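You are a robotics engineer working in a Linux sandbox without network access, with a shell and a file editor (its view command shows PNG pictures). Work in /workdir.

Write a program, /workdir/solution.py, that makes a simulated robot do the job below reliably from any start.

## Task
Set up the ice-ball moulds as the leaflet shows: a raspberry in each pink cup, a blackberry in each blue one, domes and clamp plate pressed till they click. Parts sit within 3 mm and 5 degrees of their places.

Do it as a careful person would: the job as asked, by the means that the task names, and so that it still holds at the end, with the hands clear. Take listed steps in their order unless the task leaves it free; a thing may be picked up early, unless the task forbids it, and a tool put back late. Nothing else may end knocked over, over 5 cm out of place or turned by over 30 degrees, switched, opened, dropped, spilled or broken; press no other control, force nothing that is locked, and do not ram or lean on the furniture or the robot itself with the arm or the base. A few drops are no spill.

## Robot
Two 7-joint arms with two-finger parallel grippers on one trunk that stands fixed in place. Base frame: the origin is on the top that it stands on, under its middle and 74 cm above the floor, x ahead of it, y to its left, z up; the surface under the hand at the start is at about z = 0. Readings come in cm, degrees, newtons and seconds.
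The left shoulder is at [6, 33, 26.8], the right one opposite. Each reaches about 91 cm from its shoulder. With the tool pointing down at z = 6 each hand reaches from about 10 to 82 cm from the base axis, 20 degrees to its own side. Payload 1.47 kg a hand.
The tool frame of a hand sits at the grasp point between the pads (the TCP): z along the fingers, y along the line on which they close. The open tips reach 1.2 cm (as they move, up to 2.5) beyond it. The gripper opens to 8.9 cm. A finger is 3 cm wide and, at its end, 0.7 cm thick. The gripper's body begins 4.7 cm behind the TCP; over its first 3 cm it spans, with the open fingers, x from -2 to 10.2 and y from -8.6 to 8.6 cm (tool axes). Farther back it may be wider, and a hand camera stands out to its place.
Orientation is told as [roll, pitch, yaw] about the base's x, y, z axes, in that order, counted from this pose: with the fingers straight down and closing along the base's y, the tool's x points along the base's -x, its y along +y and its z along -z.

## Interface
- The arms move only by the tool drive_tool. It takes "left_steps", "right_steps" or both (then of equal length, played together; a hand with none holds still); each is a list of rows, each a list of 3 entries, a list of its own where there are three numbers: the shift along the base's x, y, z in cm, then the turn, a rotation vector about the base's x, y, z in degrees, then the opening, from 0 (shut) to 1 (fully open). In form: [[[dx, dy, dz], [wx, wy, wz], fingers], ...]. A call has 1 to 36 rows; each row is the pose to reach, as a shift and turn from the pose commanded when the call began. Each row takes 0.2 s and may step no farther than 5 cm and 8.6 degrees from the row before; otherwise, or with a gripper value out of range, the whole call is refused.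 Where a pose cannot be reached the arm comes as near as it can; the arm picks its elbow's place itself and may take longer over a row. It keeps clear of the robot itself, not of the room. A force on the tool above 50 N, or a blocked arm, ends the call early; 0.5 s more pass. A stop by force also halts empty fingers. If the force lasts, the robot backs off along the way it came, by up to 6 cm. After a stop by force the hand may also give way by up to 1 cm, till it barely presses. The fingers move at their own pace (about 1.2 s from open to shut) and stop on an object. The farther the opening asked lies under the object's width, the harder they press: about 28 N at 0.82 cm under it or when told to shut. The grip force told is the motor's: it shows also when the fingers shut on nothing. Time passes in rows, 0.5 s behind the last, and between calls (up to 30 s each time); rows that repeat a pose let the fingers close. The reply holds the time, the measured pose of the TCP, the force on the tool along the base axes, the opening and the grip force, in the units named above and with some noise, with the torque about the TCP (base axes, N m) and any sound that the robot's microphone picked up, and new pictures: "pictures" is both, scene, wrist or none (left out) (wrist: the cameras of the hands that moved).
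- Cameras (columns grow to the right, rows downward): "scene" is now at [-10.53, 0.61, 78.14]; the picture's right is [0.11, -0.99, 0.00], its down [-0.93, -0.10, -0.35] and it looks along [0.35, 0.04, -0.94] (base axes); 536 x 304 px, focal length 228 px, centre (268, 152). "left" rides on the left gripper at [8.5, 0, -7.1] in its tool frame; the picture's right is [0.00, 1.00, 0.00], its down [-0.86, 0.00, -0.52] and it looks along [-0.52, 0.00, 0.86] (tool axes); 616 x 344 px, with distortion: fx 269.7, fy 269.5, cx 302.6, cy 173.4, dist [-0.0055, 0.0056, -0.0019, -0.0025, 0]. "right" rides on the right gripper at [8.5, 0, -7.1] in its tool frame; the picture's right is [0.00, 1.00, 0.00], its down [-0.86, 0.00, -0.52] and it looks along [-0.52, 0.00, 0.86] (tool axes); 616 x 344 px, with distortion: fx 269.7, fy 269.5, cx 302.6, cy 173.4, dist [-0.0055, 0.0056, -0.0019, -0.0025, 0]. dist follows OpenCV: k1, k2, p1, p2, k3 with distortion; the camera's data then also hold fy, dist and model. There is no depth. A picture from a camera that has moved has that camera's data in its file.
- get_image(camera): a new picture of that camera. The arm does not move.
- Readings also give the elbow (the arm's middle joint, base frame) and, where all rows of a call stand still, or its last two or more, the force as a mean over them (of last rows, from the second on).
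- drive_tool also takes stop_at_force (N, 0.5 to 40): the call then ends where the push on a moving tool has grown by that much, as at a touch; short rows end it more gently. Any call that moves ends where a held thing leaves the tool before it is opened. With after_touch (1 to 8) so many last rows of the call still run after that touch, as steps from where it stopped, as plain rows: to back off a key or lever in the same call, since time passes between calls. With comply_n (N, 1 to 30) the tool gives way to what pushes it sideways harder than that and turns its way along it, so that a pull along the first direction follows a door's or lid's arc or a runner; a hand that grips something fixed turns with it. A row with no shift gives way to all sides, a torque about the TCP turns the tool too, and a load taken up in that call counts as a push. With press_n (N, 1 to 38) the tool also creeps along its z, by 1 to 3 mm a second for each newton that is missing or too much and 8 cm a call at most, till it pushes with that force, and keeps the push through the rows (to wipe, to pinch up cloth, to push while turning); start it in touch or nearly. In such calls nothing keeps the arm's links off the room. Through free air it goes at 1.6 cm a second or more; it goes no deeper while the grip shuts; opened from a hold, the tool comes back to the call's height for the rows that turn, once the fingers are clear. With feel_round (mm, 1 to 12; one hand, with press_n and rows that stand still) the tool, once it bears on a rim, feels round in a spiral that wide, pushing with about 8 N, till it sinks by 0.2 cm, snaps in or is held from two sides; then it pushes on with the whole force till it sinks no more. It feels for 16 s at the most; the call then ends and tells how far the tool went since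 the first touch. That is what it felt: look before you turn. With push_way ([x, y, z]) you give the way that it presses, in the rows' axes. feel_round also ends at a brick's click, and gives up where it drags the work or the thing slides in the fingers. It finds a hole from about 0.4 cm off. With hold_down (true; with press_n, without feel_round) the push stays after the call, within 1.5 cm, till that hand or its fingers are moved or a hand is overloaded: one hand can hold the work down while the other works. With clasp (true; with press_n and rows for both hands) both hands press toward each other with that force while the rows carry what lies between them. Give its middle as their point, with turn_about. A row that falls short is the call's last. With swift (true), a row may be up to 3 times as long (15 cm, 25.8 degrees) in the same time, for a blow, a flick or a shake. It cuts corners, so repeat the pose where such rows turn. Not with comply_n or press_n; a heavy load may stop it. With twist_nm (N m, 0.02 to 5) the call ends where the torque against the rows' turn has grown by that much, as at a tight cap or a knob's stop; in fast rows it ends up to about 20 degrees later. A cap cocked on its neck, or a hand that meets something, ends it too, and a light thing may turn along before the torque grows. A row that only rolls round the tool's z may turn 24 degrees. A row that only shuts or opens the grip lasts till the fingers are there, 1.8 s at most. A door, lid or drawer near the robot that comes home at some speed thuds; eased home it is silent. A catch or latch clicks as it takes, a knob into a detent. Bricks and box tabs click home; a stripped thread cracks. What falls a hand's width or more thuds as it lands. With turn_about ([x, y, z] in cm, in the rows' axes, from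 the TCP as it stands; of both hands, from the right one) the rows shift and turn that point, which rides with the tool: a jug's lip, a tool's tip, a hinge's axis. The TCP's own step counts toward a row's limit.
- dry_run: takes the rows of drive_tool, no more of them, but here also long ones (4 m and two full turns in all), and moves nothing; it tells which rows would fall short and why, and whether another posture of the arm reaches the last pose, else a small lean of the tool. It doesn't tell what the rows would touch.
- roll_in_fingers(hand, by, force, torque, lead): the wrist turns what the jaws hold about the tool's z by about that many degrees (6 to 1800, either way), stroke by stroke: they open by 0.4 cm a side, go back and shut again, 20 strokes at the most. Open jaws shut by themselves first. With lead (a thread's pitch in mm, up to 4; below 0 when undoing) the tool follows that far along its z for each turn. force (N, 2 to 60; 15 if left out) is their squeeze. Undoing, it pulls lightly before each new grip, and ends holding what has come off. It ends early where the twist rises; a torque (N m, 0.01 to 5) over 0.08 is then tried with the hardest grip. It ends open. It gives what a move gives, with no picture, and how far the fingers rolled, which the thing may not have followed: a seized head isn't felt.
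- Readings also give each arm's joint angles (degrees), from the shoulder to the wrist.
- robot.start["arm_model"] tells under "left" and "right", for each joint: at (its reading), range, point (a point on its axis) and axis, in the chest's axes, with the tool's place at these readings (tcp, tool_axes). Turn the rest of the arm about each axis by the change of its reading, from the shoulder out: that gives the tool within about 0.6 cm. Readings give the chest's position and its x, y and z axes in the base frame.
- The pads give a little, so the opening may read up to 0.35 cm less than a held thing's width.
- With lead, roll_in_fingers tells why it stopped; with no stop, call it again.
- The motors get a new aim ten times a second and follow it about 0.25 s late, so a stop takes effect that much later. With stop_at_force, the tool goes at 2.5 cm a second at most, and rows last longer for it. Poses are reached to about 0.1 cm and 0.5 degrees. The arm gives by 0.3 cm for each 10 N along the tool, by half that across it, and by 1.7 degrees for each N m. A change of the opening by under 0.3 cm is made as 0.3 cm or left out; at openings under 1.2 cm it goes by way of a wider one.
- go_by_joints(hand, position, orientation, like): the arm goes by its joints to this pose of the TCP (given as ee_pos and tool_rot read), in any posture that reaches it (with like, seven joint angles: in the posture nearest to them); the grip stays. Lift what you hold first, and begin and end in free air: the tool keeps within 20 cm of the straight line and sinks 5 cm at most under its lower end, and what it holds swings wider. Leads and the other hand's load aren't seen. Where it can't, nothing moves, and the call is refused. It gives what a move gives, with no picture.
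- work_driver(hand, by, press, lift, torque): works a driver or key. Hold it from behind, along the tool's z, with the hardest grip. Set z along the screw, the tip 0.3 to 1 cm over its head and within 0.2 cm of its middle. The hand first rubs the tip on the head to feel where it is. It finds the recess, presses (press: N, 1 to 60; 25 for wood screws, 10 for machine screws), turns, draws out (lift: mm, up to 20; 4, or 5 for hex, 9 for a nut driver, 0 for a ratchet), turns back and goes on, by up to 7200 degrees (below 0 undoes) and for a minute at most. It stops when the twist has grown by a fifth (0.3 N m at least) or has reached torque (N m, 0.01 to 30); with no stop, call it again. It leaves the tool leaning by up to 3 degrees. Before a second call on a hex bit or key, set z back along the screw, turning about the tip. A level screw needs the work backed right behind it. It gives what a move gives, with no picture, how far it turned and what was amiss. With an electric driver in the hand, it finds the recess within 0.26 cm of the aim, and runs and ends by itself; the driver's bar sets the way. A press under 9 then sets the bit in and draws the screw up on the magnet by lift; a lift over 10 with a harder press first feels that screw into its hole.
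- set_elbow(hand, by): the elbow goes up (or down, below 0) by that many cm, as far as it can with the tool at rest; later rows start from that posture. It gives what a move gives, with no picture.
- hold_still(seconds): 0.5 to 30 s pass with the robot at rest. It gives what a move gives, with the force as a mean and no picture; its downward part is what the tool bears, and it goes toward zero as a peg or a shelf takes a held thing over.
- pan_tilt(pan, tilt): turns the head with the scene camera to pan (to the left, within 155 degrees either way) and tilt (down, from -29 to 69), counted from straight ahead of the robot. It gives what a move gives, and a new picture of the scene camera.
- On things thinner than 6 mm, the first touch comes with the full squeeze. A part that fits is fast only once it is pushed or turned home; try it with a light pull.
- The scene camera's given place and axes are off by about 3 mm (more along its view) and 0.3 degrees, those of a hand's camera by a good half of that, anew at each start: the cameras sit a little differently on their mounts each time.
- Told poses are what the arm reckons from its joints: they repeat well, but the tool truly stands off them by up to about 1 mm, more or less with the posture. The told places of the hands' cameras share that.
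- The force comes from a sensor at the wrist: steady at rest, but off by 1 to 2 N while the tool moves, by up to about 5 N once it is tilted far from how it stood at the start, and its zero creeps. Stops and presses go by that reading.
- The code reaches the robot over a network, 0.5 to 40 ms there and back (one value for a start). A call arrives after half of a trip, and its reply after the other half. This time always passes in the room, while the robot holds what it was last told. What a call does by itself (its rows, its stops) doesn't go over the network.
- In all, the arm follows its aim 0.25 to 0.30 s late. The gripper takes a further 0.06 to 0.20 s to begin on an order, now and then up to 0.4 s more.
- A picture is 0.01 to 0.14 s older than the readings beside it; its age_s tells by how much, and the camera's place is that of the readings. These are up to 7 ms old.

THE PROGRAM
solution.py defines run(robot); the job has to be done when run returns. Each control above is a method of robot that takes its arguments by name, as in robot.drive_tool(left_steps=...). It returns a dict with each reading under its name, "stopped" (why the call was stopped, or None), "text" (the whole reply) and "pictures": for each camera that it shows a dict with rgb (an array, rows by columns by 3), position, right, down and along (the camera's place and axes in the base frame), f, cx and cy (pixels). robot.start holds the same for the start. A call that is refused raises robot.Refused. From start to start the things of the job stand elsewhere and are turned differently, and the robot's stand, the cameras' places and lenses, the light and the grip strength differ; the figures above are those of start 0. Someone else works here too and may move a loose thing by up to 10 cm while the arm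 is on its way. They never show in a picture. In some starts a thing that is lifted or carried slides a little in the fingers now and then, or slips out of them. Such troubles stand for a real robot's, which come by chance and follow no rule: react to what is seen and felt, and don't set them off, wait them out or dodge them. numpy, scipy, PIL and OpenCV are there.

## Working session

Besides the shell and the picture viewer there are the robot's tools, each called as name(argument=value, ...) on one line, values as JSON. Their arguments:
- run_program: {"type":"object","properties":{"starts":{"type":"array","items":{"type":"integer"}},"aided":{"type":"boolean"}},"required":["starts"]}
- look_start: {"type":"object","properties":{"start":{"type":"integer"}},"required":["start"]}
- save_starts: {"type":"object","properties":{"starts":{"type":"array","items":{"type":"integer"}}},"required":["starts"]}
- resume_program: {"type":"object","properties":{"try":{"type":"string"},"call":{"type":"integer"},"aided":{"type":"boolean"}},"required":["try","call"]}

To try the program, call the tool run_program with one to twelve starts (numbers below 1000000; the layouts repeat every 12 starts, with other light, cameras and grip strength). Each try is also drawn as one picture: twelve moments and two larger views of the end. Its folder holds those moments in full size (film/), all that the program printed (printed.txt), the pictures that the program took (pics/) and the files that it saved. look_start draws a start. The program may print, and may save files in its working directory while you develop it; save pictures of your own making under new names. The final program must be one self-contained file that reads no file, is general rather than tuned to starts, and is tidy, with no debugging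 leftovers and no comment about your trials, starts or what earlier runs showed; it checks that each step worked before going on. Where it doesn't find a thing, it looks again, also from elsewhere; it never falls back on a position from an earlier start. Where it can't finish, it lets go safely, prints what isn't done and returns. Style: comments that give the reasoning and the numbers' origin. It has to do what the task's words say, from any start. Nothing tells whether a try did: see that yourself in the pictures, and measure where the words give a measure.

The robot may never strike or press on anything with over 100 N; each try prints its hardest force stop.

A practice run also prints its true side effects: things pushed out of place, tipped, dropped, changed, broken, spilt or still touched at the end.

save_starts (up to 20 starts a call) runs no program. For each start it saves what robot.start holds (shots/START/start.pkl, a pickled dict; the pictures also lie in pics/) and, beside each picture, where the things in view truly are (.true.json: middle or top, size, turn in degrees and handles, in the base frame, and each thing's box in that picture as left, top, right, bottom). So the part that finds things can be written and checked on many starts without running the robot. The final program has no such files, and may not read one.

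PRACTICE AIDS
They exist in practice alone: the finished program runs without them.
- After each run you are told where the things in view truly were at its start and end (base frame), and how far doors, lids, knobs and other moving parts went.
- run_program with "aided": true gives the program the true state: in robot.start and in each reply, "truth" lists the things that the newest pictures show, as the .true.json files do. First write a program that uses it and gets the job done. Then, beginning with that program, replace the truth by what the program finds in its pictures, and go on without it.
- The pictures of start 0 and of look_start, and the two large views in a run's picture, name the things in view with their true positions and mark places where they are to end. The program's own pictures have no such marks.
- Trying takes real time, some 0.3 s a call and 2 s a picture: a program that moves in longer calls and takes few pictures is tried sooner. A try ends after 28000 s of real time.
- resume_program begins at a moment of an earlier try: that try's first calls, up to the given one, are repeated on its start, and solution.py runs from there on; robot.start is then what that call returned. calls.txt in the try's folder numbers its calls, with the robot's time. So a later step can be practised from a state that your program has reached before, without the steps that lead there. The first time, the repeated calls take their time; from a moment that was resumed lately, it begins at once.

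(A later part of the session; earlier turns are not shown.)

```bash
cd /workdir; sed -n 1,290p src/h_job.py
```

```text
# ---------------------------------------------------------------------------------------------
# The job.

TILTS = (0, 15, -15, 30, 45, 55)   # a leaning hand reaches parts close to the robot itself
# To right a part, the hand leans to its top's side and swings over: from these tilts to those.
# Beyond -30 the camera would meet the table, beyond 60 the wrist.
RIGHTING = {-30: 55, 55: -30, -15: 60, 45: -30, 0: 60}


def grip_pose(shape, yaw, tilt):
    """The TCP's place from the part's origin, and the tool's axes, for a grip on the part.

    The fingers close on the part's axis.  If they lean, their lower corner comes near that axis;
    for a berry so near that the piece of them that dips into the bowl is centred in it.
    """
    axes, most = tool_axes(yaw, tilt), 1.5 if shape is BERRY else 0.8
    aside = -np.clip(tilt / 27, -most, most)
    height = shape.tips + (1.5 - np.abs(aside)) * np.abs(np.sin(np.radians(tilt)))
    return (np.multiply.outer(height, UP) - aside[..., None] * axes[..., 0]
            - tip_reach(shape.width) * axes[..., 2]), axes


def station_place(place, axes, height=RISE):
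    """The place that lies so much higher than a pose, back along the fingers."""
    return place + height * axes[..., 2] / axes[..., 2:, 2]


def release_place(held, seat):
    """Where a part is let go: in its seat, or a berry as deep in the cup as the fingers go."""
    if seat.shape is not BERRY:
        return seat.place
    leaning = -held.axes[2, 2] < np.cos(np.radians(BERRY.lean - 3))
    tips = ((finger_hulls(BERRY.width)[0] - held.place) @ held.axes[:, 2]).min()
    return np.r_[seat.place[:2], (BOWL_REACH if leaning else LEDGE_REACH) - tips]


def carrying_pose(held, place, axes):
    """The tool's pose that gives a held part this pose."""
    tool = axes @ held.axes.T
    return place - tool @ held.place, tool


@dataclass
class Station:
    """A posture in free air, and the pose that is reached from it on a straight line."""
    cost: float
    posture: np.ndarray
    place: np.ndarray
    axes: np.ndarray

    def cost_from(self, posture):
        """The cost with that of carrying a load here, which may slip on a long way."""
        return self.cost + travel(posture, self.posture) / 100


class Job(Scout):

    def __init__(self, robot):
        super().__init__(robot)
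        self.source = None    # for a part on its way: where it was gripped, and how it stood
        self.way_out = None   # the place that the hand came down from, while it is down
        self.gape = None      # the opening that frees the fingers down there
        self.trying = None    # the hand and posture of the present attempt
        self.failed = []      # those of the attempts that were blocked

    # ----------------------------------------------------------------------------- planning

    def stations(self, hand, space, places, axes, away):
        """Stations for the poses, each `away` from its pose, the best first."""
        arm = self.body.arms[hand]
        outer, index = arm.postures(places + away, axes)
        inner, reached = arm.solve(outer, places[index], axes[index])
        good = reached & (travel(outer, inner) < 50)
        outer, inner, index = outer[good], inner[good], index[good]
        slack = space.slack(np.stack([outer, (outer + inner) / 2, inner])).min(0)
        costs = arm.strain(inner) + 4 * ramp(slack, 2, 0) ** 2
        for who, posture in self.failed:
            costs += 4 * (who == hand) * ramp(travel(outer, posture), 45, 15)
        return [Station(costs[k], outer[k], places[index[k]], axes[index[k]])
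                for k in np.argsort(costs) if slack[k] > 0]

    def grip_space(self, hand, thing):
        drums = self.map.obstacles(but=thing)
        return self.space(hand, thing.shape.gape, drums, floor=-9, alone=True)

    def grips(self, hand, thing, tilt):
        """Stations from which the hand can come down on a part along its fingers."""
        shape = thing.shape
        if thing.toppled:   # the tips go 1 beyond its axis
            axes = tool_axes(np.array([thing.yaw + 180 * (tilt <= 0)]), np.array([tilt]))
            offsets = shape.waist * thing.axes[:, 2] + (1 - tip_reach(shape.width)) * axes[..., 2]
        else:
            yaws = thing.yaw + np.arange(0, 360, 15.0)
            offsets, axes = grip_pose(shape, yaws, 0 * yaws + tilt)
        if shape is BERRY and thing.kind in self.map.fumbled:
            offsets -= 0.45 * UP   # it may lie on its side now, and is safer taken round its middle
        found = self.stations(hand, self.grip_space(hand, thing), thing.place + offsets, axes,
                              station_place(0, axes))
        if tilt:   # the part then leaves on a slant, and must not meet its neighbours
            others, corners = self.map.obstacles(but=thing) + MAST, np.vstack(thing.hulls())
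            steps = np.arange(1, RISE)[:, None, None]
            found = [station for station in found
                     if drum_gaps(station_place(corners, station.axes, steps), others).min() > 0.3]
        for station in found:
            station.cost += travel(self.body.joints(hand), station.posture) / 250
            if shape.slab:   # taken square, so that the camera looks over a side
                station.cost += abs(wrapped(heading(station.axes[:, 1]) - thing.yaw, 90)) / 45
        return found

    def settings(self, hand, held, seat):
        """Stations from which the held part can be lowered onto its seat."""
        turns = np.arange(0, 360, 90.0 if held.shape.slab else 15.0)
        goal = release_place(held, seat)
        places, axes = carrying_pose(held, goal, seat.axes @ rz(turns))
        # What lies under the seat, and the flat of the tray, cannot meet the fingers.
        drums = [drum for drum in self.map.obstacles() if length(drum[:2] - seat.place[:2]) > 2
                 and drum[4] > seat.place[2] + held.shape.tips - 0.3]
        space = self.space(hand, held.shape.width + 1.3, drums, floor=-9, alone=True)
        away = np.tile((RISE - goal[2]) * UP, (len(turns), 1))
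        found = self.stations(hand, space, places, axes, away)
        outward = (seat.place - self.map.tray.place)[:2] / length(WELLS[0])
        for station in found:
            # From beyond the tray's middle, the post would hide a well from the camera.
            if seat.shape is not PLATE:
                station.cost += 2.5 * ramp(outward @ station.axes[:2, 0], 0.3, -0.9)
        return found

    def standing_room(self, hand, part, grip):
        """Where to stand up a part that was gripped as it lay: a station, and the part there."""
        held, room = in_frame(part, grip.place, grip.axes), self.map.room
        yaws, tilt = np.arange(0, 360, 15.0), round(np.degrees(np.arcsin(grip.axes[2, 0])))
        axes = tool_axes(yaws, 0 * yaws + (RIGHTING[tilt] if part.toppled else tilt))
        # It comes down on the edge of its foot, leaning so little that it falls upright.
        corners = np.vstack(held.hulls()) @ np.swapaxes(axes, -1, -2)
        offsets = -(axes @ held.place) * (1, 1, 0) - corners[..., 2:].min(1) * UP
        drums = self.map.obstacles(but=part)
        space = self.space(hand, part.shape.gape, drums, floor=-9, alone=True)
        spots = room.grid(7).reshape(-1, 3)
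        spots = spots[(drum_gaps(spots, drums + MAST) > part.shape.spot[3] + 3)
                      & (room.gaps(spots) > 15) & room.on_table(spots, 10)]
        for spot in spots[np.argsort(length(spots - part.place))[:8]]:
            found = self.stations(hand, space, spot + offsets, axes, station_place(0, axes))
            if found:
                best = min(found, key=lambda station: station.cost_from(grip.posture))
                yaw = from_frame(held, best.place, best.axes).yaw
                return best, Thing(part.kind, spot, rz(yaw), doubt=1.0)
        return None

    def choose_righting(self, thing):
        """Like `choose`, for a part that lies on its side."""
        for tilt in RIGHTING:
            grips = [(hand, grip) for hand in HANDS for grip in self.grips(hand, thing, tilt)]
            for hand, grip in sorted(grips, key=lambda pair: pair[1].cost)[:2]:
                if self.standing_room(hand, thing, grip):
                    return hand, thing, grip
        return None

    def choose(self, seat):
        """The hand, part and grip with which picking up and setting down are easiest, or None."""
        best, least, settings, things = None, np.inf, {}, self.map.of_kind(seat.kind)
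        for thing in things:
            if thing.toppled:
                return self.choose_righting(thing)
        things = [thing for thing in things if thing.perched] or things   # it is in the way
        lean = seat.shape.lean
        tilts = {tilt: abs(tilt - lean) / 12 + 6 * (abs(tilt) < lean) for tilt in TILTS}
        for tilt, thing, hand in product(sorted(tilts, key=tilts.get), things, HANDS):
            cost = (tilts[tilt] + 2 * (1 - thing.score) + thing.doubt + 1.5 * (hand != self.hand)
                    + 4 * self.map.mistakes(thing))
            for grip in self.grips(hand, thing, tilt) if cost < least else ():
                # A round part is held alike from whichever side it is taken.
                turn = thing.shape.slab and round(heading(grip.axes[:, 1]) - thing.yaw) % 90
                if (hand, tilt, turn) not in settings:
                    held = in_frame(thing, grip.place, grip.axes)
                    settings[hand, tilt, turn] = self.settings(hand, held, seat)
                total = cost + grip.cost + min((setting.cost_from(grip.posture) for setting
                                                in settings[hand, tilt, turn]), default=np.inf)
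                if total < least:
                    best, least = (hand, thing, grip), total
        return best

    # ----------------------------------------------------------------------------- short moves

    def lower(self, place, axes, step=0.5):
        """Goes to a pose, `step` in a row, and stops at a touch; returns whether there was one."""
        body = self.body
        if self.way_out is None:
            self.way_out = body.pose(self.hand)[0]
        stopped = body.drive(self.hand, place, axes, step=step, stop_at_force=TOUCH)
        if stopped and self.held:
            self.check_hold()
        if 'out of reach' in body.readings['text']:
            raise Blocked(f'the {self.hand} hand does not get there')
        return bool(stopped)

    def rise(self):
        """Goes back up the way that the hand came down."""
        if self.way_out is not None:
            place, self.way_out = self.way_out, None
            self.body.drive(self.hand, place, step=1.5)

    def release(self):
        self.body.drive(self.hand, width=self.gape, rest=2)
        self.held = None

    def squeezes(self, count):
        """Readings of the grip force: a faint one drowns in their 0.3 N of noise."""
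        yield self.body.squeeze(self.hand)
        for _ in range(count - 1):
            self.body.drive(self.hand)
            yield self.body.squeeze(self.hand)

    def check_hold(self):
        """Raises Trouble if the fingers no longer feel the part.  Empty ones read 0.2 N at most."""
        if self.held.shape is BERRY:
            holds = any(squeeze > 0.35 for squeeze in self.squeezes(8))
        else:
            holds = self.body.squeeze(self.hand) > 5
        if not holds:
            kind, self.held = self.held.kind, None
            self.map.fumbled.add(kind)
            raise Trouble(f'the {kind} is not in the fingers')

    # ----------------------------------------------------------------------------- picking up

    def pinpoint(self, view, thing, span, fallen=False):
        """The part's exact pose in a close picture, or None if it is not there."""
        others = [other for other in self.map.stack() + self.map.loose if other is not thing]
        blockers, thing = drums_of(others, 'solids'), thing.upright()
        found, share = fit(view, [thing], blockers,
                           level_freedoms(span, 7 * span * bool(thing.shape.slab)))
        # A part shows some 0.8 of its edges in its true pose, and up to 0.5 in a wrong one.
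        if fallen and share < 0.6 and thing.shape in ON_SIDE and not thing.perched:
            lying, more = fit_on_side(view, thing, blockers)
            if more > max(share + 0.15, 0.55):
                return lying
        return found if share > 0.3 else None

    def sight(self, thing):
        """Looks down on the part that the hand has come for, and corrects its place in the map."""
        view = self.picture(self.hand)
        cover = view.cover.copy()
        self.look(view)
        view.cover = cover
        near = [other for other in self.map.of_kind(thing.kind)
                if length((other.middle - thing.middle)[:2]) < 2.2 + thing.toppled]
        if not near:
            raise Trouble(f'the {thing.kind} is not where it was seen')
        part = self.pinpoint(view, near[0], 1.0, fallen=thing.kind in self.map.fumbled)
        self.map.loose.remove(near[0])
        if not part:
            self.map.mistaken.append(near[0].place)
            raise Blocked(f'what was taken for a {thing.kind} does not look like one from close by')
        self.map.loose.append(part)
        if part.toppled != thing.toppled or part.toppled and abs(wrapped(part.yaw - thing.yaw)) > 20:
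            raise Trouble(f'the {thing.kind} {"lies" if part.toppled else "stands"} differently')
        return part

    def close_on(self, shape):
        """Grips firmly, or a berry just enough: it weighs 0.05 N, and 7 N would dent it."""
        body, hand = self.body, self.hand
        if shape is not BERRY:
            body.drive(hand, width=shape.width - 0.9, rest=3)
            return body.squeeze(hand) > 5 and abs(body.width(hand) - shape.width) < 0.25
        # A berry is 1.9 to 2.2 across and gives 1 N for each half millimetre.  The fingers make
        # so small a step only by way of a wider opening.
        for width in np.arange(2.21, 1.75, -0.05):
            body.drive(hand, width=2.7, rest=1)
            body.drive(hand, width=width, rest=3)
            squeeze = body.squeeze(hand)
            if squeeze > 1.2 or squeeze > 0.35 and np.mean(list(self.squeezes(4))) > 0.7:
                return True
        return False

    def pick(self, seat):
        body = self.body
        choice = self.choose(seat)
        if not choice:
            self.look_closer([thing.place for thing in self.map.of_kind(seat.kind)])
            raise Trouble(f'no hand has room to bring a {seat.kind} to its place')
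        hand, thing, grip = choice
        self.hand, self.gape, self.trying = hand, thing.shape.gape, (hand, grip.posture)
        self.take(hand)
        body.drive(hand, width=self.gape)
        self.go(hand, grip.posture)

        part = self.sight(thing)
        turn = rz(wrapped(part.yaw - thing.yaw, 90) * bool(part.shape.slab or part.toppled))
        place, axes = part.place + turn @ (grip.place - thing.place), turn @ grip.axes
        way = np.linspace(station_place(place, axes), place, 4)
```

```bash
cd /workdir; sed -n 291,540p src/h_job.py; cat dev/tail.py dev/drop.py dev/logs.py dev/build.py dev/ed.py
```

```text
        postures, reached = body.arms[hand].solve(np.tile(body.joints(hand), (4, 1)), way, axes)
        if not reached.all() or self.grip_space(hand, part).slack(postures).min() < -0.3:
            raise Blocked(f'there is no room for the hand at the {part.kind}')
        body.drive(hand, way[0], axes)
        if self.lower(place, axes):
            self.map.fumbled.add(part.kind)
            raise Blocked(f'the hand was stopped on its way down to the {part.kind}')

        # Seen flat from between the fingers, its place is less exact than from above.
        between = part if part.toppled else self.pinpoint(self.picture(hand), part, 0.8)
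        if not between or length(between.place - part.place) > 0.5:
            raise Blocked(f'the {part.kind} is not between the fingers')
        if not self.close_on(part.shape):
            self.map.fumbled.add(part.kind)
            raise Blocked(f'the fingers did not close on the {part.kind} as they should')
        self.map.loose.remove(part)
        self.source = Station(0, grip.posture, place, axes), part
        self.held = in_frame(part, *body.pose(hand))
        self.held.place[1] = 0   # the fingers centre it
        self.rise()
        self.check_hold()

    def put_back(self):
        """Stands the held part on the table again.  Let go, it stands upright."""
        hand, (grip, part) = self.hand, self.source
        if part.kind in self.map.fumbled and part.shape is not BERRY:   # it may have lain badly
            grip, part = self.standing_room(hand, part, grip) or self.source
        self.take(hand)
        self.go(hand, grip.posture)
        self.body.drive(hand, station_place(grip.place, grip.axes), grip.axes)
        if self.lower(station_place(grip.place, grip.axes, 2), grip.axes):
            raise Trouble(f'the place to put the {part.kind} back on is not free')
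        self.lower(grip.place + 0.15 * UP, grip.axes, GENTLE)
        self.gape = self.held.shape.gape
        self.release()
        self.source = None
        self.map.loose.append(part)
        self.rise()

    # ----------------------------------------------------------------------------- setting down

    def measure_plate(self, view):
        """Measures how the held plate has slid and turned in the fingers."""
        place, axes = self.body.pose(self.hand)
        sink, shift = np.r_[UP, 0, 0, 0], np.r_[np.cross(axes[:, 1], UP), 0, 0, 0]
        spin, lean = np.r_[0, 0, 0, UP], np.r_[0, 0, 0, axes[:, 1]]
        found = from_frame(self.held, place, axes)
        for freedoms in ([0.8 * sink, 0.4 * shift, 9 * spin],
                         [0.2 * sink, 0.2 * shift, spin, 5 * lean]):
            found, share = fit(view, [found], [], freedoms)
        if share > 0.4:
            self.held = in_frame(found, place, axes)

    def aim(self, part):
        """Looks at the tray; returns the held part's seat and the tool's pose there."""
        view = self.picture(self.hand)
        self.check_hold()
        if part.shape is PLATE:
            self.measure_plate(view)
        now = from_frame(self.held, *self.body.pose(self.hand))
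        view.hide(now.hulls(), wholly=True)
        if not self.map.track_tray(view):
            self.map.tray.doubt = LOST
            raise Blocked('the tray is not to be seen under the hand')
        seat = self.map.seated(part)
        turn = wrapped(now.yaw - seat.yaw, 90) if part.shape is PLATE else 0
        return (seat, *carrying_pose(self.held, release_place(self.held, seat), rz(now.yaw - turn)))

    def carry(self, seat):
        """Takes the held part to a station over its seat."""
        hand = self.hand
        found = sorted(self.settings(hand, self.held, seat),
                       key=lambda station: station.cost_from(self.body.joints(hand)))
        if not found:
            self.trying = hand, self.source[0].posture
            raise Misfit(f'held as it is, the {seat.kind} cannot be brought to its place')
        self.trying = hand, found[0].posture
        self.take(hand)
        # A berry is not carried over the other cups: from a wrong one it could not be taken back.
        shunned = [(*cup.place[:2], 2.2, 0, 99) for cup in self.map.stack() if seat.shape is BERRY
                   and cup.shape is CUP and length((cup.place - seat.place)[:2]) > 2]
        try:
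            self.go(hand, found[0].posture, shunned=shunned)
        except Blocked:
            self.go(hand, found[0].posture)

    def enter(self, shape, place, axes):
        """Lowers the held part the last bit, by touch; returns whether it has got in."""
        body, hand = self.body, self.hand
        if shape is BERRY:
            touched = self.lower(place, axes, GENTLE)
            if body.pose(hand)[0][2] > place[2] + 0.9:   # the fingers stand on the cup's rim
                return False
            if touched:
                body.drive(hand, body.pose(hand)[0] + 0.15 * UP)
            return True
        # A part that stops half as high as the rim or peg that it has to pass is caught on that.
        caught, clicks = place[2] + {CUP: 0.55, DOME: 0.4, PLATE: 0.6}[shape], body.clicks
        if not self.lower(place - 0.4 * UP, axes, GENTLE):
            return False
        # A round part then feels its way in.  The plate must not: it would push the domes over.
        if body.pose(hand)[0][2] > caught and shape is not PLATE:
            body.drive(hand, rest=2, press_n=8, feel_round=4, push_way=[0, 0, -1])
            self.check_hold()
        return body.pose(hand)[0][2] < caught or body.clicks > clicks

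    def set_down(self, part):
        body, hand, shape = self.body, self.hand, part.shape
        expected = self.map.seated(part)
        self.carry(expected)
        seat, place, axes = self.aim(part)
        if length(seat.place - expected.place) > 1.5:
            raise Trouble('the tray has been moved')
        body.drive(hand, np.r_[place[:2], body.pose(hand)[0][2]], axes)

        # It is aimed again from just above the rim, or the spouts, that it has to pass.
        hover = {CUP: 1.9, BERRY: 2.2, DOME: 1.5, PLATE: 2.7}[shape] * UP
        clicks = body.clicks
        for _ in range(3):
            if self.lower(place + hover, axes):
                raise Misfit(f'the {part.kind} met something above its place')
            expected, (seat, place, axes) = seat, self.aim(part)
            if length(seat.place - expected.place) > 0.8:
                raise Trouble('the tray has been moved')
            self.lower(place + hover, axes)
            # Inside a cup the fingers open no more than they must.
            self.gape = body.width(hand) + (0.35 if shape is BERRY else 1.3)
            if self.enter(shape, place, axes):
                break
        else:
            raise Misfit(f'the {part.kind} does not go down into its place')
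        if shape in (DOME, PLATE):
            self.press(clicks)
        self.release()
        if shape is BERRY:   # open fingers that rub on the bowl would lift the light cup
            body.drive(hand, width=self.gape - 0.3, rest=1)
        self.rise()
        if not self.look_after(part, clicked=shape in (DOME, PLATE)):
            raise Trouble(f'the {part.kind} is not to be seen in its place')

    def press(self, clicks):
        """Presses the held part straight down, ever harder, until it clicks."""
        body, hand = self.body, self.hand
        unloaded = body.force(hand)
        for force in (10, 16, 22, 28, 33, 38, 38):
            if body.clicks > clicks:
                return
            # Under load the arm bends sideways, 0.015 for each newton, and would drag the tray.
            sideways = (body.force(hand) - unloaded) * (1, 1, 0)
            body.drive(hand, body.pose(hand)[0] + 0.015 * sideways, rest=4, press_n=force,
                       push_way=[0, 0, -1])
        if body.clicks == clicks:
            raise Misfit(f'the {self.held.kind} did not click')

    def look_after(self, part, clicked=False, fallen=False):
        """Looks down from the hand that has just held the part; returns whether that is set up.

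        A berry that has fallen into its cup is as it should be.  Anything else that has fallen
        counts as loose, to be taken again and set down properly.
        """
        self.body.drive(self.hand, width=FULL_WIDTH)
        view = self.picture(self.hand)
        if clicked or self.map.shows_seated(view, part):
            if not fallen or part.shape is BERRY:
                self.map.laid.append(part)
            elif part.shape is DOME:   # too pale to be found on the tray by its silhouette
                self.map.loose.append(replace(self.map.seated(part), perched=True))
        self.look(view)
        return part in self.map.laid

    # ----------------------------------------------------------------------------- the steps

    def recover(self, trouble):
        """Gets the hand up and clear after a trouble, so that the step can start over."""
        if isinstance(trouble, Blocked):
            self.failed.append(self.trying)
        if self.held:
            with suppress(Trouble):
                self.check_hold()
        if not self.held and self.way_out is not None:
            self.release()
        self.rise()
        if self.held and isinstance(trouble, Misfit):
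            self.put_back()

    def bring(self, part):
        """Does one step of the leaflet, starting over where something goes wrong."""
        trouble = None
        for _ in range(14):
            try:
                if trouble:
                    self.recover(trouble)
                if self.source and not self.held:   # it has left the fingers, right here
                    self.source = None
                    if self.look_after(part, fallen=True):
                        return
                self.find('tray')
                if not self.held:
                    self.find(part.kind)
                    self.pick(self.map.seated(part))
                if self.held.toppled:
                    raise Misfit(f'the {part.kind} has to be stood up first')
                self.set_down(part)
                self.source = None
                return
            except NotFound:
                raise
            except Trouble as new:
                trouble = new
                print(f'{part.kind}: {trouble}')
        raise Trouble(f'the {part.kind} could not be put in its place')

    def leave(self):
        """Lets go of what is held, where it came from, and takes both hands clear."""
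        with suppress(Trouble):
            self.recover(Misfit())
        for hand in HANDS if self.map.room.table else ():
            with suppress(Trouble):
                self.park(hand)


def leaflet_steps():
    """The parts in the leaflet's order, with their poses in the tray's frame.

    Seen from before the leaflet, pink is far right and near left, blue on the other diagonal.
    """
    layers = ((('pink cup', 'blue cup'), WELL_FLOOR), (('raspberry', 'blackberry'), BERRY_SEAT),
              (('dome', 'dome'), DOME_SEAT))
    return [Thing(kinds[well % 2], np.r_[WELLS[well], z]) for kinds, z in layers
            for well in range(4)] + [Thing('clamp plate', PLATE_SEAT * UP)]


STEPS = leaflet_steps()


def run(robot):
    job = Job(robot)
    try:
        job.find_all()
        for part in STEPS:
            job.bring(part)
    except Trouble as trouble:
        left = ', '.join(part.kind for part in STEPS if part not in job.map.laid)
        print(f'Stopped, as {trouble}.  Not done: {left}.')
    job.leave()
# ---- dev only: logging of calls, truth and fits
import pickle as _pk, time as _tm, traceback as _tb, os as _os, builtins as _bi
_NAMES={'blue mould cup':'blue cup','pink mould cup':'pink cup','frosted dome':'dome','large blackberry':'blackberry','large raspberry':'raspberry','teal clamp plate':'clamp plate','white mould tray':'tray'}
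_D=[]
def _p(*a): _D.append(' '.join(map(str,a)))
def print(*a):
    _p(f'#{_R.n} !!',*a)
    if 'on purpose' not in str(a[0]): _bi.print(f'#{_R.n}',*[str(x).split(': ',1)[-1][:75] if 'Traceback' not in str(x) and 'File' not in str(x) else x for x in a])
class _Rec:
    def __init__(s,r): s._r=r; s.start=r.start; s.Refused=r.Refused; s.log=[('start',{},s._slim(r.start))]; s.truth=r.start.get('truth',[]); s.n=0; s.t=0
    def _slim(s,rep):
        rep=dict(rep); rep.pop('text',0); rep['pictures']={c:dict(p,rgb=cv2.imencode('.png',p['rgb'])[1]) for c,p in (rep.get('pictures') or {}).items()}; return rep
    def __getattr__(s,name):
        def call(**kw):
            s.n+=1
            try: rep=getattr(s._r,name)(**kw)
            except s.Refused as e:
                s.log.append((name,kw,str(e))); _p(f'   #{s.n} REFUSED',name,str(e)[:200]); raise
            s.log.append((name,kw,s._slim(rep)))
            s.t=rep.get('time_s',s.t)
            if rep.get('pictures') and 'truth' in rep: s.truth=rep['truth']
            h=kw.get('hand') or ('left' if 'left_steps' in kw else 'right')
            odd=[f'{k}={str(v)[:90]}' for k,v in rep.items() if v and (k in('stopped','heard') or 'reach' in k or 'short' in k)]
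            if name=='go_by_joints':
                a=Arm(s.start,h); c=a.centres(np.array([rep[h+'_joint angles'],kw['like']]),np.zeros((1,4))); d=length(c[0]-c[1]).max()
                if d>4: odd.append(f"POSTURE off {d:.0f}cm like {np.round(kw['like'])} by {np.round(np.array(rep[h+'_joint angles'])-kw['like'])}")
            if 'feel_round' in kw: odd.append('FEEL '+str(rep.get(f'the {h} tool went since the first touch')))
            if odd or 'press_n' in kw: _p(f'   #{s.n}',name[:5],kw.get('press_n',''),rep[h+'_ee_pos'],'F',rep[h+'_ft_force'],'w',rep[h+'_gripper_width'],*[o.replace('the force on the tool changed by as much as was asked','touch').split('; the comm')[0] for o in odd])
            return rep
        return call
def _err(t):
    c=[x for x in _R.truth if _NAMES.get(x['name'])==t.kind]
    if not c: return ''
    x=min(c,key=lambda x:length(np.array(x['centre'][:2])-t.place[:2])); mid=t.place+t.axes[:,2]*x['size'][2]/2
    return f"err {np.round(mid-x['centre'],2)}"+(f" yaw {wrapped(t.yaw-x['yaw'],90):.1f}" if t.shape.slab else '')+(f" TILT {x['tilt']}" if x.get('tilt',0)>2 else '')
def _wrap(owner,name,after=None,before=None):
    f=owner[name] if isinstance(owner,dict) else getattr(owner,name)
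    def g(*a,**k):
        if before: before(*a,**k)
        r=f(*a,**k)
        if after: after(r,*a,**k)
        return r
    if isinstance(owner,dict): owner[name]=g
    else: setattr(owner,name,g)
_wrap(globals(),'fit_on_side',lambda r,*a:_p(f'     #{_R.n} on side {r[1]:.2f} yaw {r[0].yaw:.0f}',_err(r[0])))
_wrap(globals(),'fit',lambda r,v,th,*a:0 if th[0].toppled else _p(f'     #{_R.n} fit {r[0].kind} {r[1]:.2f} s{v.scale(r[0].place):.0f} d{np.round(r[0].place-th[0].place,2)}'+(f' dyaw {wrapped(r[0].yaw-th[0].yaw):.1f}' if r[0].shape.slab else ''),_err(r[0]) if r[1]>.3 else '') if r[1]>0 else 0)
_wrap(Job,'choose',lambda r,s,seat:r and _p(f'  #{_R.n} choose',r[0],r[1].place.round(1),f'score {r[1].score:.2f} cost {r[2].cost:.1f} tilt {np.degrees(np.arcsin(r[2].axes[2,0])):.0f}',r[2].posture.round(),_err(r[1])))
_wrap(Job,'bring',before=lambda s,p:_p(f'#{_R.n} t={_R.t:.0f} ===',p.kind,p.place))
def _inhand(r,s,v):
    c=[x for x in _R.truth if _NAMES.get(x['name'])==s.held.kind]; P,A=s.body.pose(s.hand); now=from_frame(s.held,P,A)
    if not c: return
    x=min(c,key=lambda x:length(np.array(x['centre'])-now.place)); mid=now.place+now.axes[:,2]*x['size'][2]/2
    _p(f'     #{_R.n} inhand true-believed (tool)',np.round((x['centre']-mid)@A,2),'tilt',x.get('tilt',0))
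_wrap(Job,'aim',_inhand)
_wrap(Job,'close_on',lambda r,s,sh:_p(f'     #{_R.n} closed ask {s.body.asked[s.hand]:.2f}',s.body.width(s.hand),s.body.squeeze(s.hand),r))
_wrap(Job,'lower',lambda r,s,place,axes,step=.5:_p(f'     #{_R.n} gentle',s.held and s.held.kind,r,f'over {s.body.pose(s.hand)[0][2]-place[2]-.4:.2f}') if step<.5 else 0)
def _seated(r,m,v,part):
    h,rad=part.shape.patch; c,sh=v.share(COLOURS[part.kind],m.seated(part).place+np.vstack([circle(rad*k,h,16) for k in(.75,1)]))
    _p(f'     #{_R.n} seated {part.kind} {r} shown {sh.mean():.2f} colour {c[sh].mean() if sh.any() else 0:.2f}')
_wrap(Map,'shows_seated',_seated)
_wrap(Scout,'survey',lambda r,s,*e:_p(f'  #{_R.n} survey done; missing',s.map.missing(),[(t.kind,*t.place[:2].round(1).tolist(),round(float(t.score),2),round(float(t.doubt),1)) for t in s.map.loose]))
_wrap(Route,'postures',lambda r,*a:_p(f'  #{_R.n} route',r and len(r)) if r is None or len(r)>2 else 0)
_run=run
def run(robot):
    global _R
    _R=_Rec(robot); t=_tm.process_time()
    try: _run(_R)
    except Exception: print(_tb.format_exc()[-700:])
    finally:
        print(f'END t={_R.t:.0f} cpu {_tm.process_time()-t:.0f}')
        open('detail.txt','w').write('\n'.join(_D)+'\n'); _pk.dump(_R.log,open('log.pkl','wb'))
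# ---- dev only: opens the fingers in mid-carry, to practise the recovery
_DP={CUP:.5,BERRY:.0,DOME:.45,PLATE:1}
_DM={CUP:['tip','tip','late','station'],DOME:['transit'],PLATE:['late','late','station'],BERRY:['transit','late']}
class _Drop: mode=None; rng=None; job=None; left=0
def _arm(s,p):
    _Drop.job=s; _Drop.rng=_Drop.rng or np.random.default_rng(int(_R.start['pictures']['scene']['rgb'].sum())%100000)
    _Drop.mode=_Drop.rng.choice(_DM[p.shape]) if _Drop.rng.random()<_DP[p.shape] else None
_wrap(Job,'bring',before=_arm)
def _let(b,h,place=None):
    w=b.asked[h]; print('DROP',_Drop.mode,_Drop.job.held.kind,b.pose(h)[0].round(1)); _Drop.mode=None
    b.drive(h,place,width=b.width(h)+1.6,step=4,rest=3); b.drive(h,width=w,rest=1)
    raise Trouble('dropped on purpose')
_post=Route.postures
def _postures(s):
    path=_post(s)
    if path and s.space.loaded.any() and _Drop.mode in('transit','late','tip'):
        b,h=_Drop.job.body,_Drop.job.hand; full=np.array([s.ends[0]]+path)
        line=np.linspace(full[:-1],full[1:],30,axis=1).reshape(-1,7); P=b.arms[h].tool(line)[0]; d=np.r_[0,np.cumsum(length(np.diff(P,axis=0)))]
        at=_Drop.rng.uniform(0,d[-1]) if _Drop.mode!='late' else d[-1]-_Drop.rng.uniform(2,12)
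        k=min(np.searchsorted(d,at-3),len(d)-1); m=min(np.searchsorted(d,at+4),len(d)-1)
        for q in path[:k//30]+[line[k]]:
            for _ in range(8):
                if travel(b.joints(h),q)<3: break
                a=b.swing(h,q)
                if a is None or a is q: break
        if _Drop.mode=='tip': a=b.pose(h)[1]; b.drive(h,None,turned(a[:,1]*(50-np.degrees(np.arcsin(a[2,0]))))@a)
        _let(b,h,b.pose(h)[0]+P[m]-P[k])
    return path
Route.postures=_postures
def _ataim(s,part):
    if _Drop.mode=='station' or _Drop.mode=='hover' and s.way_out is not None: _let(s.body,s.hand)
_wrap(Job,'aim',before=_ataim)
exec(open('dev/t7.py').read().split("if __name__")[0])
def load(run):
    L=pickle.load(open(f'/workdir/runs/{run}/log.pkl','rb')); return L
def full(rep):
    rep=dict(rep); rep['pictures']={c:dict(p,rgb=cv2.imdecode(p['rgb'],1)) for c,p in rep.get('pictures',{}).items()}; return rep
def hand_of(kw): return kw.get('hand') or ('left' if 'left_steps' in kw else 'right')
def show(L,a,b):
    for n in range(a,b+1):
        name,kw,r=L[n]
        if isinstance(r,str): print(n,name,'REFUSED',r); continue
        h=hand_of(kw); rows=kw.get(h+'_steps')
        print(n,name[:5],h[0],f"t{r.get('time_s',0):.1f}",(f'rows {len(rows)} d{np.round(rows[-1][0],2)} ask {rows[-1][2]*8.88:.2f}' if rows else ''),{k:v for k,v in kw.items() if k not in(h+'_steps','hand','like','position','orientation')},'->',r.get(h+'_ee_pos'),'F',r.get(h+'_ft_force'),'w',r.get(h+'_gripper_width'),r.get(h+'_finger_force'),r.get('heard',''),(r.get('stopped') or '')[:70])
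def pics(L,ns,cols=3,scale=1,crop=None):
    ims=[]
    for n in ns:
        for c,p in L[n][2].get('pictures',{}).items():
            im=np.ascontiguousarray(cv2.imdecode(p['rgb'],1)[...,::-1])
            if crop: im=np.ascontiguousarray(im[crop[1]:crop[3],crop[0]:crop[2]])
            cv2.putText(im,f'{n}{c[0]}',(4,14),0,0.5,(0,255,255),1); ims.append(im)
    mont(ims,'view/a.png',cols,scale)
def truth_things(rep):
    return [(t,Thing(NAMES[t['name']],np.r_[t['centre'][:2],t['centre'][2]-t['size'][2]/2],rz(t['yaw']))) for t in rep.get('truth',[]) if t['name'] in NAMES]
if __name__=='__main__' and len(sys.argv)>2:
    L=load(sys.argv[1])
    if sys.argv[2]=='show': show(L,int(sys.argv[3]),int(sys.argv[4]))
    if sys.argv[2]=='pics': pics(L,[int(a) for a in sys.argv[5:]],int(sys.argv[3]),float(sys.argv[4]))
"""build.py [tail]: src/*.py -> solution.py (with dev/<tail>.py appended for dev runs)"""
import glob,sys
def source(): return ''.join(open(f).read() for f in sorted(glob.glob('/workdir/src/*.py'))).rstrip()+'\n'
def module(tail=None):
    import types
    s=source()+(open(f'/workdir/dev/{tail}.py').read() if tail else '')
    open('/tmp/sol_dev.py','w').write(s)
    m=types.ModuleType('sol'); sys.modules['sol']=m; exec(compile(s,'/tmp/sol_dev.py','exec'),m.__dict__); return m
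if __name__=='__main__':
    s=source()+''.join('\n\n'+open(f'/workdir/dev/{t}.py').read() for t in sys.argv[1:])
    compile(s,'solution.py','exec'); open('/workdir/solution.py','w').write(s); print(len(s.splitlines()),'lines')
def sub(f,a,b):
    s=open(f).read(); assert s.count(a)==1,(f,a,s.count(a)); open(f,'w').write(s.replace(a,b))
def between(f,a,b,new):
    s=open(f).read(); i=s.index(a); j=s.index(b,i); open(f,'w').write(s[:i]+new+s[j:])
H,P,A,D,B,M,G,J=['/workdir/src/'+n+'.py' for n in 'a_head b_parts c_arm d_see e_body f_map g_scout h_job'.split()]; T='/workdir/dev/tail.py'
```

```bash
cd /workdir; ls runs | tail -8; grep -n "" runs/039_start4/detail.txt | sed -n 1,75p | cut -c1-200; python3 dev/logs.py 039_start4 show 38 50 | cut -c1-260
```

```text
038_start4
038_start5
038_start6
038_start7
039_start1
039_start2
039_start4
039_start6
1:     #0 fit fingers 1.00 s24 d[ 0.16 -0.13 -0.08] 
2:     #0 fit fingers 1.00 s25 d[-0.27  0.17  0.1 ] 
3:     #2 fit tray 0.87 s2 d[-0.14 -0.06  0.  ] dyaw 1.3 err [-0.08 -0.24  0.05] yaw 0.3
4:     #2 fit tray 0.78 s3 d[ 0.28 -0.03  0.  ] dyaw 0.0 err [ 0.2  -0.27  0.05] yaw 0.4
5:     #2 fit tray 1.00 s7 d[-0.26  0.34  0.  ] dyaw 0.0 err [-0.05  0.07  0.05] yaw 0.4
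6:     #2 fit tray 0.87 s2 d[-0.09 -0.18  0.  ] dyaw 0.1 err [-0.14 -0.12  0.05] yaw 0.4
7:     #7 fit tray 0.86 s2 d[-0.03 -0.45  0.  ] dyaw -0.1 err [-0.08 -0.38  0.05] yaw 0.3
8:     #7 fit tray 0.90 s2 d[-0.11  0.04  0.  ] dyaw 0.1 err [-0.16  0.1   0.05] yaw 0.4
9:     #8 fit tray 0.87 s2 d[-0.04 -0.17  0.  ] dyaw 0.2 err [-0.09 -0.11  0.05] yaw 0.5
10:     #11 fit tray 0.84 s5 d[ 0.05 -0.16  0.  ] dyaw 0.2 err [-0.01 -0.09  0.05] yaw 0.6
11:  #11 survey done; missing [] [('dome', 41.8, -1.8, 0.78, 0.3), ('clamp plate', 36.4, -24.2, 0.74, 1.6), ('dome', 21.6, -17.8, 0.82, 1.4), ('dome', 12.5, -20.7, 0.8, 1.4), ('pink cup', 28.1, 66.1, 
12:#11 t=24 === pink cup [4.3 4.3 0.4]
13:  #11 choose left [39.6 47.8  0. ] score 0.79 cost 0.2 tilt -15 [-25.   4.   0. 127.   1.  64.   4.] err [-0.02 -0.01  0.  ]
14:     #14 fit tray 0.78 s6 d[ 0.04 -0.25  0.  ] dyaw 0.1 err [-0.02 -0.19  0.05] yaw 0.5
15:     #14 fit pink cup 0.88 s12 d[ 0.03 -0.07  0.  ] err [-0.07  0.01  0.  ]
16:     #17 fit pink cup 0.51 s20 d[0.   0.03 0.  ] err [-0.06  0.04  0.  ]
17:     #18 closed ask 4.86 5.81 23.3 True
18:#20 !! DROP late pink cup [35.4 15.3 15.4]
19:   #21 drive  [33.29, 11.94, 13.04] F [0.0, 0.1, -0.1] w 7.39 heard=thud
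20:#22 !! pink cup: dropped on purpose
21:     #24 seated pink cup True shown 1.00 colour 0.44
22:     #24 fit tray 0.70 s11 d[ 0.01 -0.01  0.  ] dyaw -0.3 err [-0.04  0.05  0.05] yaw 0.0
23:  #24 choose left [35.9 13.6  1.5] score 0.91 cost 2.3 tilt 30 [  10.    7.    3.  123.   21.   74. -146.] err [-0.03  0.11 -0.08]
24:     #27 fit tray 0.93 s10 d[ 0.07 -0.04  0.  ] dyaw 0.3 err [0.04 0.01 0.05] yaw 0.3
25:     #27 fit pink cup 0.64 s11 d[ 0.27 -0.14  0.  ] err [ 0.25 -0.03 -0.08]
26:     #30 fit pink cup 0.58 s18 d[-0.28  0.08  0.  ] err [-0.04  0.04 -0.08]
27:     #31 closed ask 4.86 5.81 23.8 True
28:   #36 REFUSED go_by_joints it found no way there; nothing moved
29:     #39 fit tray 0.85 s11 d[-0.03  0.06  0.  ] dyaw 0.0 err [0.01 0.07 0.05] yaw 0.4
30:     #39 inhand true-believed (tool) [0.24 0.03 0.02] tilt 0
31:     #42 fit tray 0.82 s14 d[-0.09 -0.03  0.  ] dyaw 0.0 err [-0.09  0.04  0.05] yaw 0.4
32:     #42 inhand true-believed (tool) [0.25 0.   0.06] tilt 0
33:   #44 drive  [33.22, 12.38, 5.04] F [0.5, 1.2, -0.1] w 5.81 stopped=stopped in row 10 (left hand): touch; the 
34:     #44 gentle pink cup True over 0.77
35:   #45 drive 8 [33.23, 12.53, 4.22] F [-1.5, 3.0, 6.7] w 5.81 stopped=stopped in row 3 (left hand): the force on the tool passed its limit at 67 N (the readings FEEL [0.04, -0.06, -0.01]
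36:     #49 seated pink cup True shown 1.00 colour 0.90
37:     #49 fit tray 0.80 s11 d[ 0.13 -0.02  0.  ] dyaw -0.1 err [0.04 0.02 0.05] yaw 0.3
38:#49 t=98 === blue cup [-4.3  4.3  0.4]
39:  #49 choose left [34.4 31.3  0. ] score 0.91 cost 1.0 tilt -15 [ 15. -17.  -1. 150. -13.  58. -38.] err [-0.   0.2  0. ]
40:     #55 fit tray 0.89 s12 d[-0.09 -0.01  0.  ] dyaw 0.0 err [-0.05  0.01  0.05] yaw 0.3
41:     #55 fit blue cup 0.73 s12 d[ 0.03 -0.08  0.  ] err [0.02 0.09 0.  ]
42:     #58 fit blue cup 0.51 s20 d[-0.06  0.15  0.  ] err [-0.04  0.24  0.  ]
43:     #59 closed ask 4.86 5.81 22.9 True
44:     #63 fit tray 0.70 s11 d[ 0.03 -0.02  0.  ] dyaw -0.1 err [-0.02 -0.01  0.05] yaw 0.2
45:     #63 inhand true-believed (tool) [0.07 0.05 0.01] tilt 0
46:     #66 fit tray 0.61 s14 d[0.03 0.01 0.  ] dyaw 0.1 err [0.01 0.   0.05] yaw 0.2
47:     #66 inhand true-believed (tool) [ 0.03  0.02 -0.04] tilt 0
48:   #68 drive  [33.22, 20.48, 4.2] F [0.1, -0.2, 0.3] w 5.81 stopped=stopped in row 16 (left hand): touch; the 
49:     #68 gentle blue cup True over 0.01
50:     #72 seated blue cup True shown 1.00 colour 1.00
51:     #72 fit tray 0.74 s11 d[-0.02  0.02  0.  ] dyaw 0.1 err [-0.01  0.02  0.05] yaw 0.3
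52:#72 t=139 === pink cup [-4.3 -4.3  0.4]
53:  #72 choose left [28.1 66.1  0. ] score 0.90 cost 0.4 tilt -15 [-57.   9.   0. 120.   1.  65.   3.] err [-5.35 54.16 -0.4 ]
54:     #75 fit tray 1.00 s4 d[-0.02 -0.39  0.  ] dyaw -0.2 err [-0.04 -0.37  0.05] yaw 0.2
55:     #75 fit pink cup 0.90 s12 d[ 0.04 -0.    0.  ] err [-0.01 -0.04  0.  ]
56:     #78 fit pink cup 0.60 s20 d[ 0.03 -0.02  0.  ] err [ 0.02 -0.06  0.  ]
57:     #79 closed ask 4.86 5.81 23.4 True
58:     #82 fit tray 0.78 s15 d[0.02 0.1  0.  ] dyaw -0.4 err [0.01 0.12 0.05] yaw -0.0
59:     #82 inhand true-believed (tool) [-0.01  0.   -0.03] tilt 0
60:     #85 fit tray 0.59 s23 d[-0.03 -0.01  0.  ] dyaw -0.5 err [-0.03  0.11  0.05] yaw -0.6
61:     #85 inhand true-believed (tool) [ 0.    0.04 -0.03] tilt 0
62:   #87 drive  [24.71, 20.39, 4.22] F [-0.3, -0.1, 0.4] w 5.81 stopped=stopped in row 15 (left hand): touch; the 
63:     #87 gentle pink cup True over 0.03
64:     #91 seated pink cup True shown 1.00 colour 1.00
65:     #91 fit tray 0.79 s15 d[ 0.04 -0.01  0.  ] dyaw 0.3 err [0.02 0.1  0.05] yaw -0.2
66:#91 t=174 === blue cup [ 4.3 -4.3  0.4]
67:  #91 choose left [11.1 46.3  0. ] score 0.91 cost 4.5 tilt 30 [-45.   9.   8. 137. 167. -63. -12.] err [-0.56 -0.21  0.  ]
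68:     #98 fit tray 0.79 s6 d[ 0.12 -0.12  0.  ] dyaw 0.4 err [ 0.13 -0.02  0.05] yaw 0.2
69:     #98 fit blue cup 0.92 s11 d[0.01 0.01 0.  ] err [ 0.01 -0.04  0.  ]
70:     #101 fit blue cup 0.71 s18 d[-0.02 -0.02  0.  ] err [-0.01 -0.06  0.  ]
71:     #102 closed ask 4.86 5.76 27.5 True
72:  #103 route 3
73:     #109 fit tray 0.78 s10 d[ 0.02 -0.07  0.  ] dyaw 0.6 err [0.03 0.03 0.05] yaw 0.3
74:     #109 inhand true-believed (tool) [ 0.04 -0.01  0.01] tilt 0
75:     #112 fit tray 0.85 s14 d[ 0.02 -0.09  0.  ] dyaw 0.4 err [0.03 0.01 0.05] yaw 0.1
38 go_by l t81.0  {} -> [33.35, 12.36, 13.15] F [0.3, -0.1, -0.6] w 5.81 23.2  
39 drive l t81.8 rows 1 d[0. 0. 0.] ask 4.86 {'pictures': 'wrist'} -> [33.35, 12.33, 13.17] F [0.2, 0.1, -0.6] w 5.81 23.0  
40 drive l t82.7 rows 1 d[-0.05  0.06  0.  ] ask 4.86 {} -> [33.25, 12.35, 13.15] F [0.2, 0.1, -0.6] w 5.81 23.5  
41 drive l t86.1 rows 14 d[ 0.05  0.04 -6.98] ask 4.86 {'stop_at_force': 4.0} -> [33.35, 12.45, 6.15] F [0.2, -0.3, -0.5] w 5.81 23.7  
42 drive l t86.9 rows 1 d[0. 0. 0.] ask 4.86 {'pictures': 'wrist'} -> [33.32, 12.45, 6.2] F [0.4, 0.0, -0.6] w 5.81 23.6  
43 drive l t87.8 rows 1 d[-0.11 -0.09 -0.03] ask 4.86 {'stop_at_force': 4.0} -> [33.23, 12.35, 6.19] F [0.4, 0.0, -0.7] w 5.81 23.4  
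44 drive l t90.4 rows 16 d[-0.02  0.01 -2.32] ask 4.86 {'stop_at_force': 4.0} -> [33.22, 12.38, 5.04] F [0.5, 1.2, -0.1] w 5.81 23.1  stopped in row 10 (left hand): the force on the tool changed by as muc
45 drive l t92.8 rows 3 d[0. 0. 0.] ask 4.86 {'press_n': 8, 'feel_round': 4, 'push_way': [0, 0, -1]} -> [33.23, 12.53, 4.22] F [-1.5, 3.0, 6.7] w 5.81 23.8  stopped in row 3 (left hand): the force on the tool passed its limit a
46 drive l t94.4 rows 3 d[0. 0. 0.] ask 7.11 {} -> [33.23, 12.53, 4.21] F [0.1, 0.0, 0.1] w 7.13 0.0  
47 drive l t96.2 rows 6 d[ 0.02 -0.18  8.94] ask 7.11 {} -> [33.2, 12.34, 13.15] F [0.5, 0.1, -0.3] w 7.13 0.0  
48 drive l t97.4 rows 1 d[0. 0. 0.] ask 8.88 {} -> [33.22, 12.32, 13.15] F [0.2, 0.1, -0.3] w 8.88 0.0  
49 drive l t98.2 rows 1 d[0. 0. 0.] ask 8.88 {'pictures': 'wrist'} -> [33.21, 12.32, 13.14] F [0.2, -0.1, -0.3] w 8.88 0.1  
50 drive l t102.1 rows 1 d[0. 0. 0.] ask 7.50 {} -> [33.21, 12.32, 13.14] F [0.2, 0.1, -0.4] w 7.49 0.1  
```

```bash
cd /workdir; grep -n "=== clamp" runs/039_start6/detail.txt; awk '/=== clamp/{f=1} f' runs/039_start6/detail.txt | cut -c1-200 | head -50
```

```text
257:#429 t=788 === clamp plate [0. 0. 6.]
#429 t=788 === clamp plate [0. 0. 6.]
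  #429 choose left [  5.  -13.7   0. ] score 0.84 cost 0.7 tilt 0 [ 91.   7.   0. 126.  -0.  46.  35.] err [-0.39 -0.    0.  ] yaw -2.2
  #429 route 3
     #438 fit clamp plate 0.84 s12 d[ 0.15 -0.18  0.  ] dyaw 2.3 err [-0.    0.08 -0.  ] yaw 0.1
     #441 fit clamp plate 0.51 s20 d[-0.02 -0.06  0.  ] dyaw 0.2 err [-0.02  0.02 -0.  ] yaw 0.2
     #442 closed ask 1.89 2.8 24.7 True
#444 !! DROP station clamp plate [35.4 14.5 12.5]
#446 !! clamp plate: dropped on purpose
     #448 seated clamp plate True shown 1.00 colour 1.00
     #448 fit tray 0.39 s13 d[-0.04  0.11  0.  ] dyaw -0.1 err [0.01 0.12 0.05] yaw 0.4
  #448 choose left [35.4 14.4  6. ] score 0.65 cost 1.0 tilt 0 [ 32. -21.  -0. 145.  -0.  56.  89.] err [-0.05  0.01 -0.1 ] yaw 4.2
     #451 fit tray 0.45 s10 d[0.01 0.03 0.  ] dyaw 0.1 err [0.06 0.04 0.05] yaw 0.6
     #451 fit clamp plate 0.41 s14 d[0.32 0.51 0.  ] dyaw -4.5 err [0.58 0.9  1.8 ] yaw -0.2
     #454 fit clamp plate 0.33 s19 d[-0.09 -0.62  0.  ] dyaw 0.5 err [0.49 0.28 1.8 ] yaw 0.2
#454 !! clamp plate: the clamp plate is not between the fingers
     #457 fit tray 0.70 s2 d[0.99 0.41 0.  ] dyaw -0.0 err [1.05 0.45 0.05] yaw 0.6
     #460 fit tray 0.56 s7 d[-0.1  -0.06  0.  ] dyaw 0.0 err [-0.04 -0.02  0.05] yaw 0.6
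     #463 fit tray 0.50 s6 d[-0.06 -0.01  0.  ] dyaw -0.0 err [-0.    0.03  0.05] yaw 0.6
  #463 survey done; missing [] [('clamp plate', 35.5, 13.4, 0.74, 0.3)]
#463 !! clamp plate: no hand has room to bring a clamp plate to its place
     #464 fit tray 0.64 s2 d[0.98 0.35 0.  ] dyaw -0.9 err [1.04 0.39 0.05] yaw -0.3
     #467 fit tray 0.50 s6 d[-0.06 -0.02  0.  ] dyaw -0.0 err [0.   0.02 0.05] yaw 0.6
     #470 fit tray 0.56 s7 d[-0.08 -0.02  0.  ] dyaw -0.0 err [-0.02  0.02  0.05] yaw 0.6
  #470 survey done; missing [] [('clamp plate', 35.9, 14.0, 0.73, 0.3)]
#470 !! clamp plate: no hand has room to bring a clamp plate to its place
     #471 fit tray 0.68 s2 d[0.94 0.37 0.  ] dyaw -1.1 err [1.   0.41 0.05] yaw -0.5
     #473 fit tray 0.55 s7 d[-0.08 -0.02  0.  ] dyaw 0.0 err [-0.02  0.02  0.05] yaw 0.6
     #476 fit tray 0.50 s6 d[-0.05 -0.01  0.  ] dyaw 0.0 err [0.01 0.03 0.05] yaw 0.6
  #476 survey done; missing [] [('clamp plate', 35.5, 13.4, 0.74, 0.3)]
#476 !! clamp plate: no hand has room to bring a clamp plate to its place
     #477 fit tray 0.66 s2 d[0.97 0.36 0.  ] dyaw -0.8 err [1.03 0.4  0.05] yaw -0.2
     #480 fit tray 0.50 s6 d[-0.05 -0.01  0.  ] dyaw 0.0 err [0.01 0.03 0.05] yaw 0.6
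     #483 fit tray 0.56 s7 d[-0.09 -0.06  0.  ] dyaw -0.0 err [-0.03 -0.02  0.05] yaw 0.6
  #483 survey done; missing [] [('clamp plate', 35.9, 13.9, 0.73, 0.3)]
#483 !! clamp plate: no hand has room to bring a clamp plate to its place
     #484 fit tray 0.68 s2 d[0.96 0.42 0.  ] dyaw -0.8 err [1.02 0.46 0.05] yaw -0.2
     #486 fit tray 0.56 s7 d[-0.09 -0.06  0.  ] dyaw -0.0 err [-0.02 -0.02  0.05] yaw 0.6
     #489 fit tray 0.50 s6 d[-0.06 -0.02  0.  ] dyaw -0.0 err [-0.    0.02  0.05] yaw 0.6
  #489 survey done; missing [] [('clamp plate', 35.5, 13.4, 0.74, 0.3)]
#489 !! clamp plate: no hand has room to bring a clamp plate to its place
     #490 fit tray 0.64 s2 d[0.99 0.39 0.  ] dyaw -0.7 err [1.05 0.43 0.05] yaw -0.1
     #493 fit tray 0.51 s6 d[-0.06 -0.01  0.  ] dyaw 0.0 err [0.   0.03 0.05] yaw 0.6
     #496 fit tray 0.56 s7 d[-0.04 -0.06  0.  ] dyaw -0.1 err [ 0.02 -0.02  0.05] yaw 0.5
  #496 survey done; missing [] [('clamp plate', 36.0, 13.9, 0.73, 0.3)]
#496 !! clamp plate: no hand has room to bring a clamp plate to its place
     #497 fit tray 0.66 s2 d[0.93 0.39 0.  ] dyaw -0.9 err [0.99 0.43 0.05] yaw -0.3
     #499 fit tray 0.57 s7 d[-0.04 -0.06  0.  ] dyaw -0.0 err [ 0.03 -0.02  0.05] yaw 0.5
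     #502 fit tray 0.49 s6 d[-0.06  0.02  0.  ] dyaw 0.1 err [0.   0.06 0.05] yaw 0.7
  #502 survey done; missing [] [('clamp plate', 35.5, 13.4, 0.74, 0.3)]
#502 !! clamp plate: no hand has room to bring a clamp plate to its place
```

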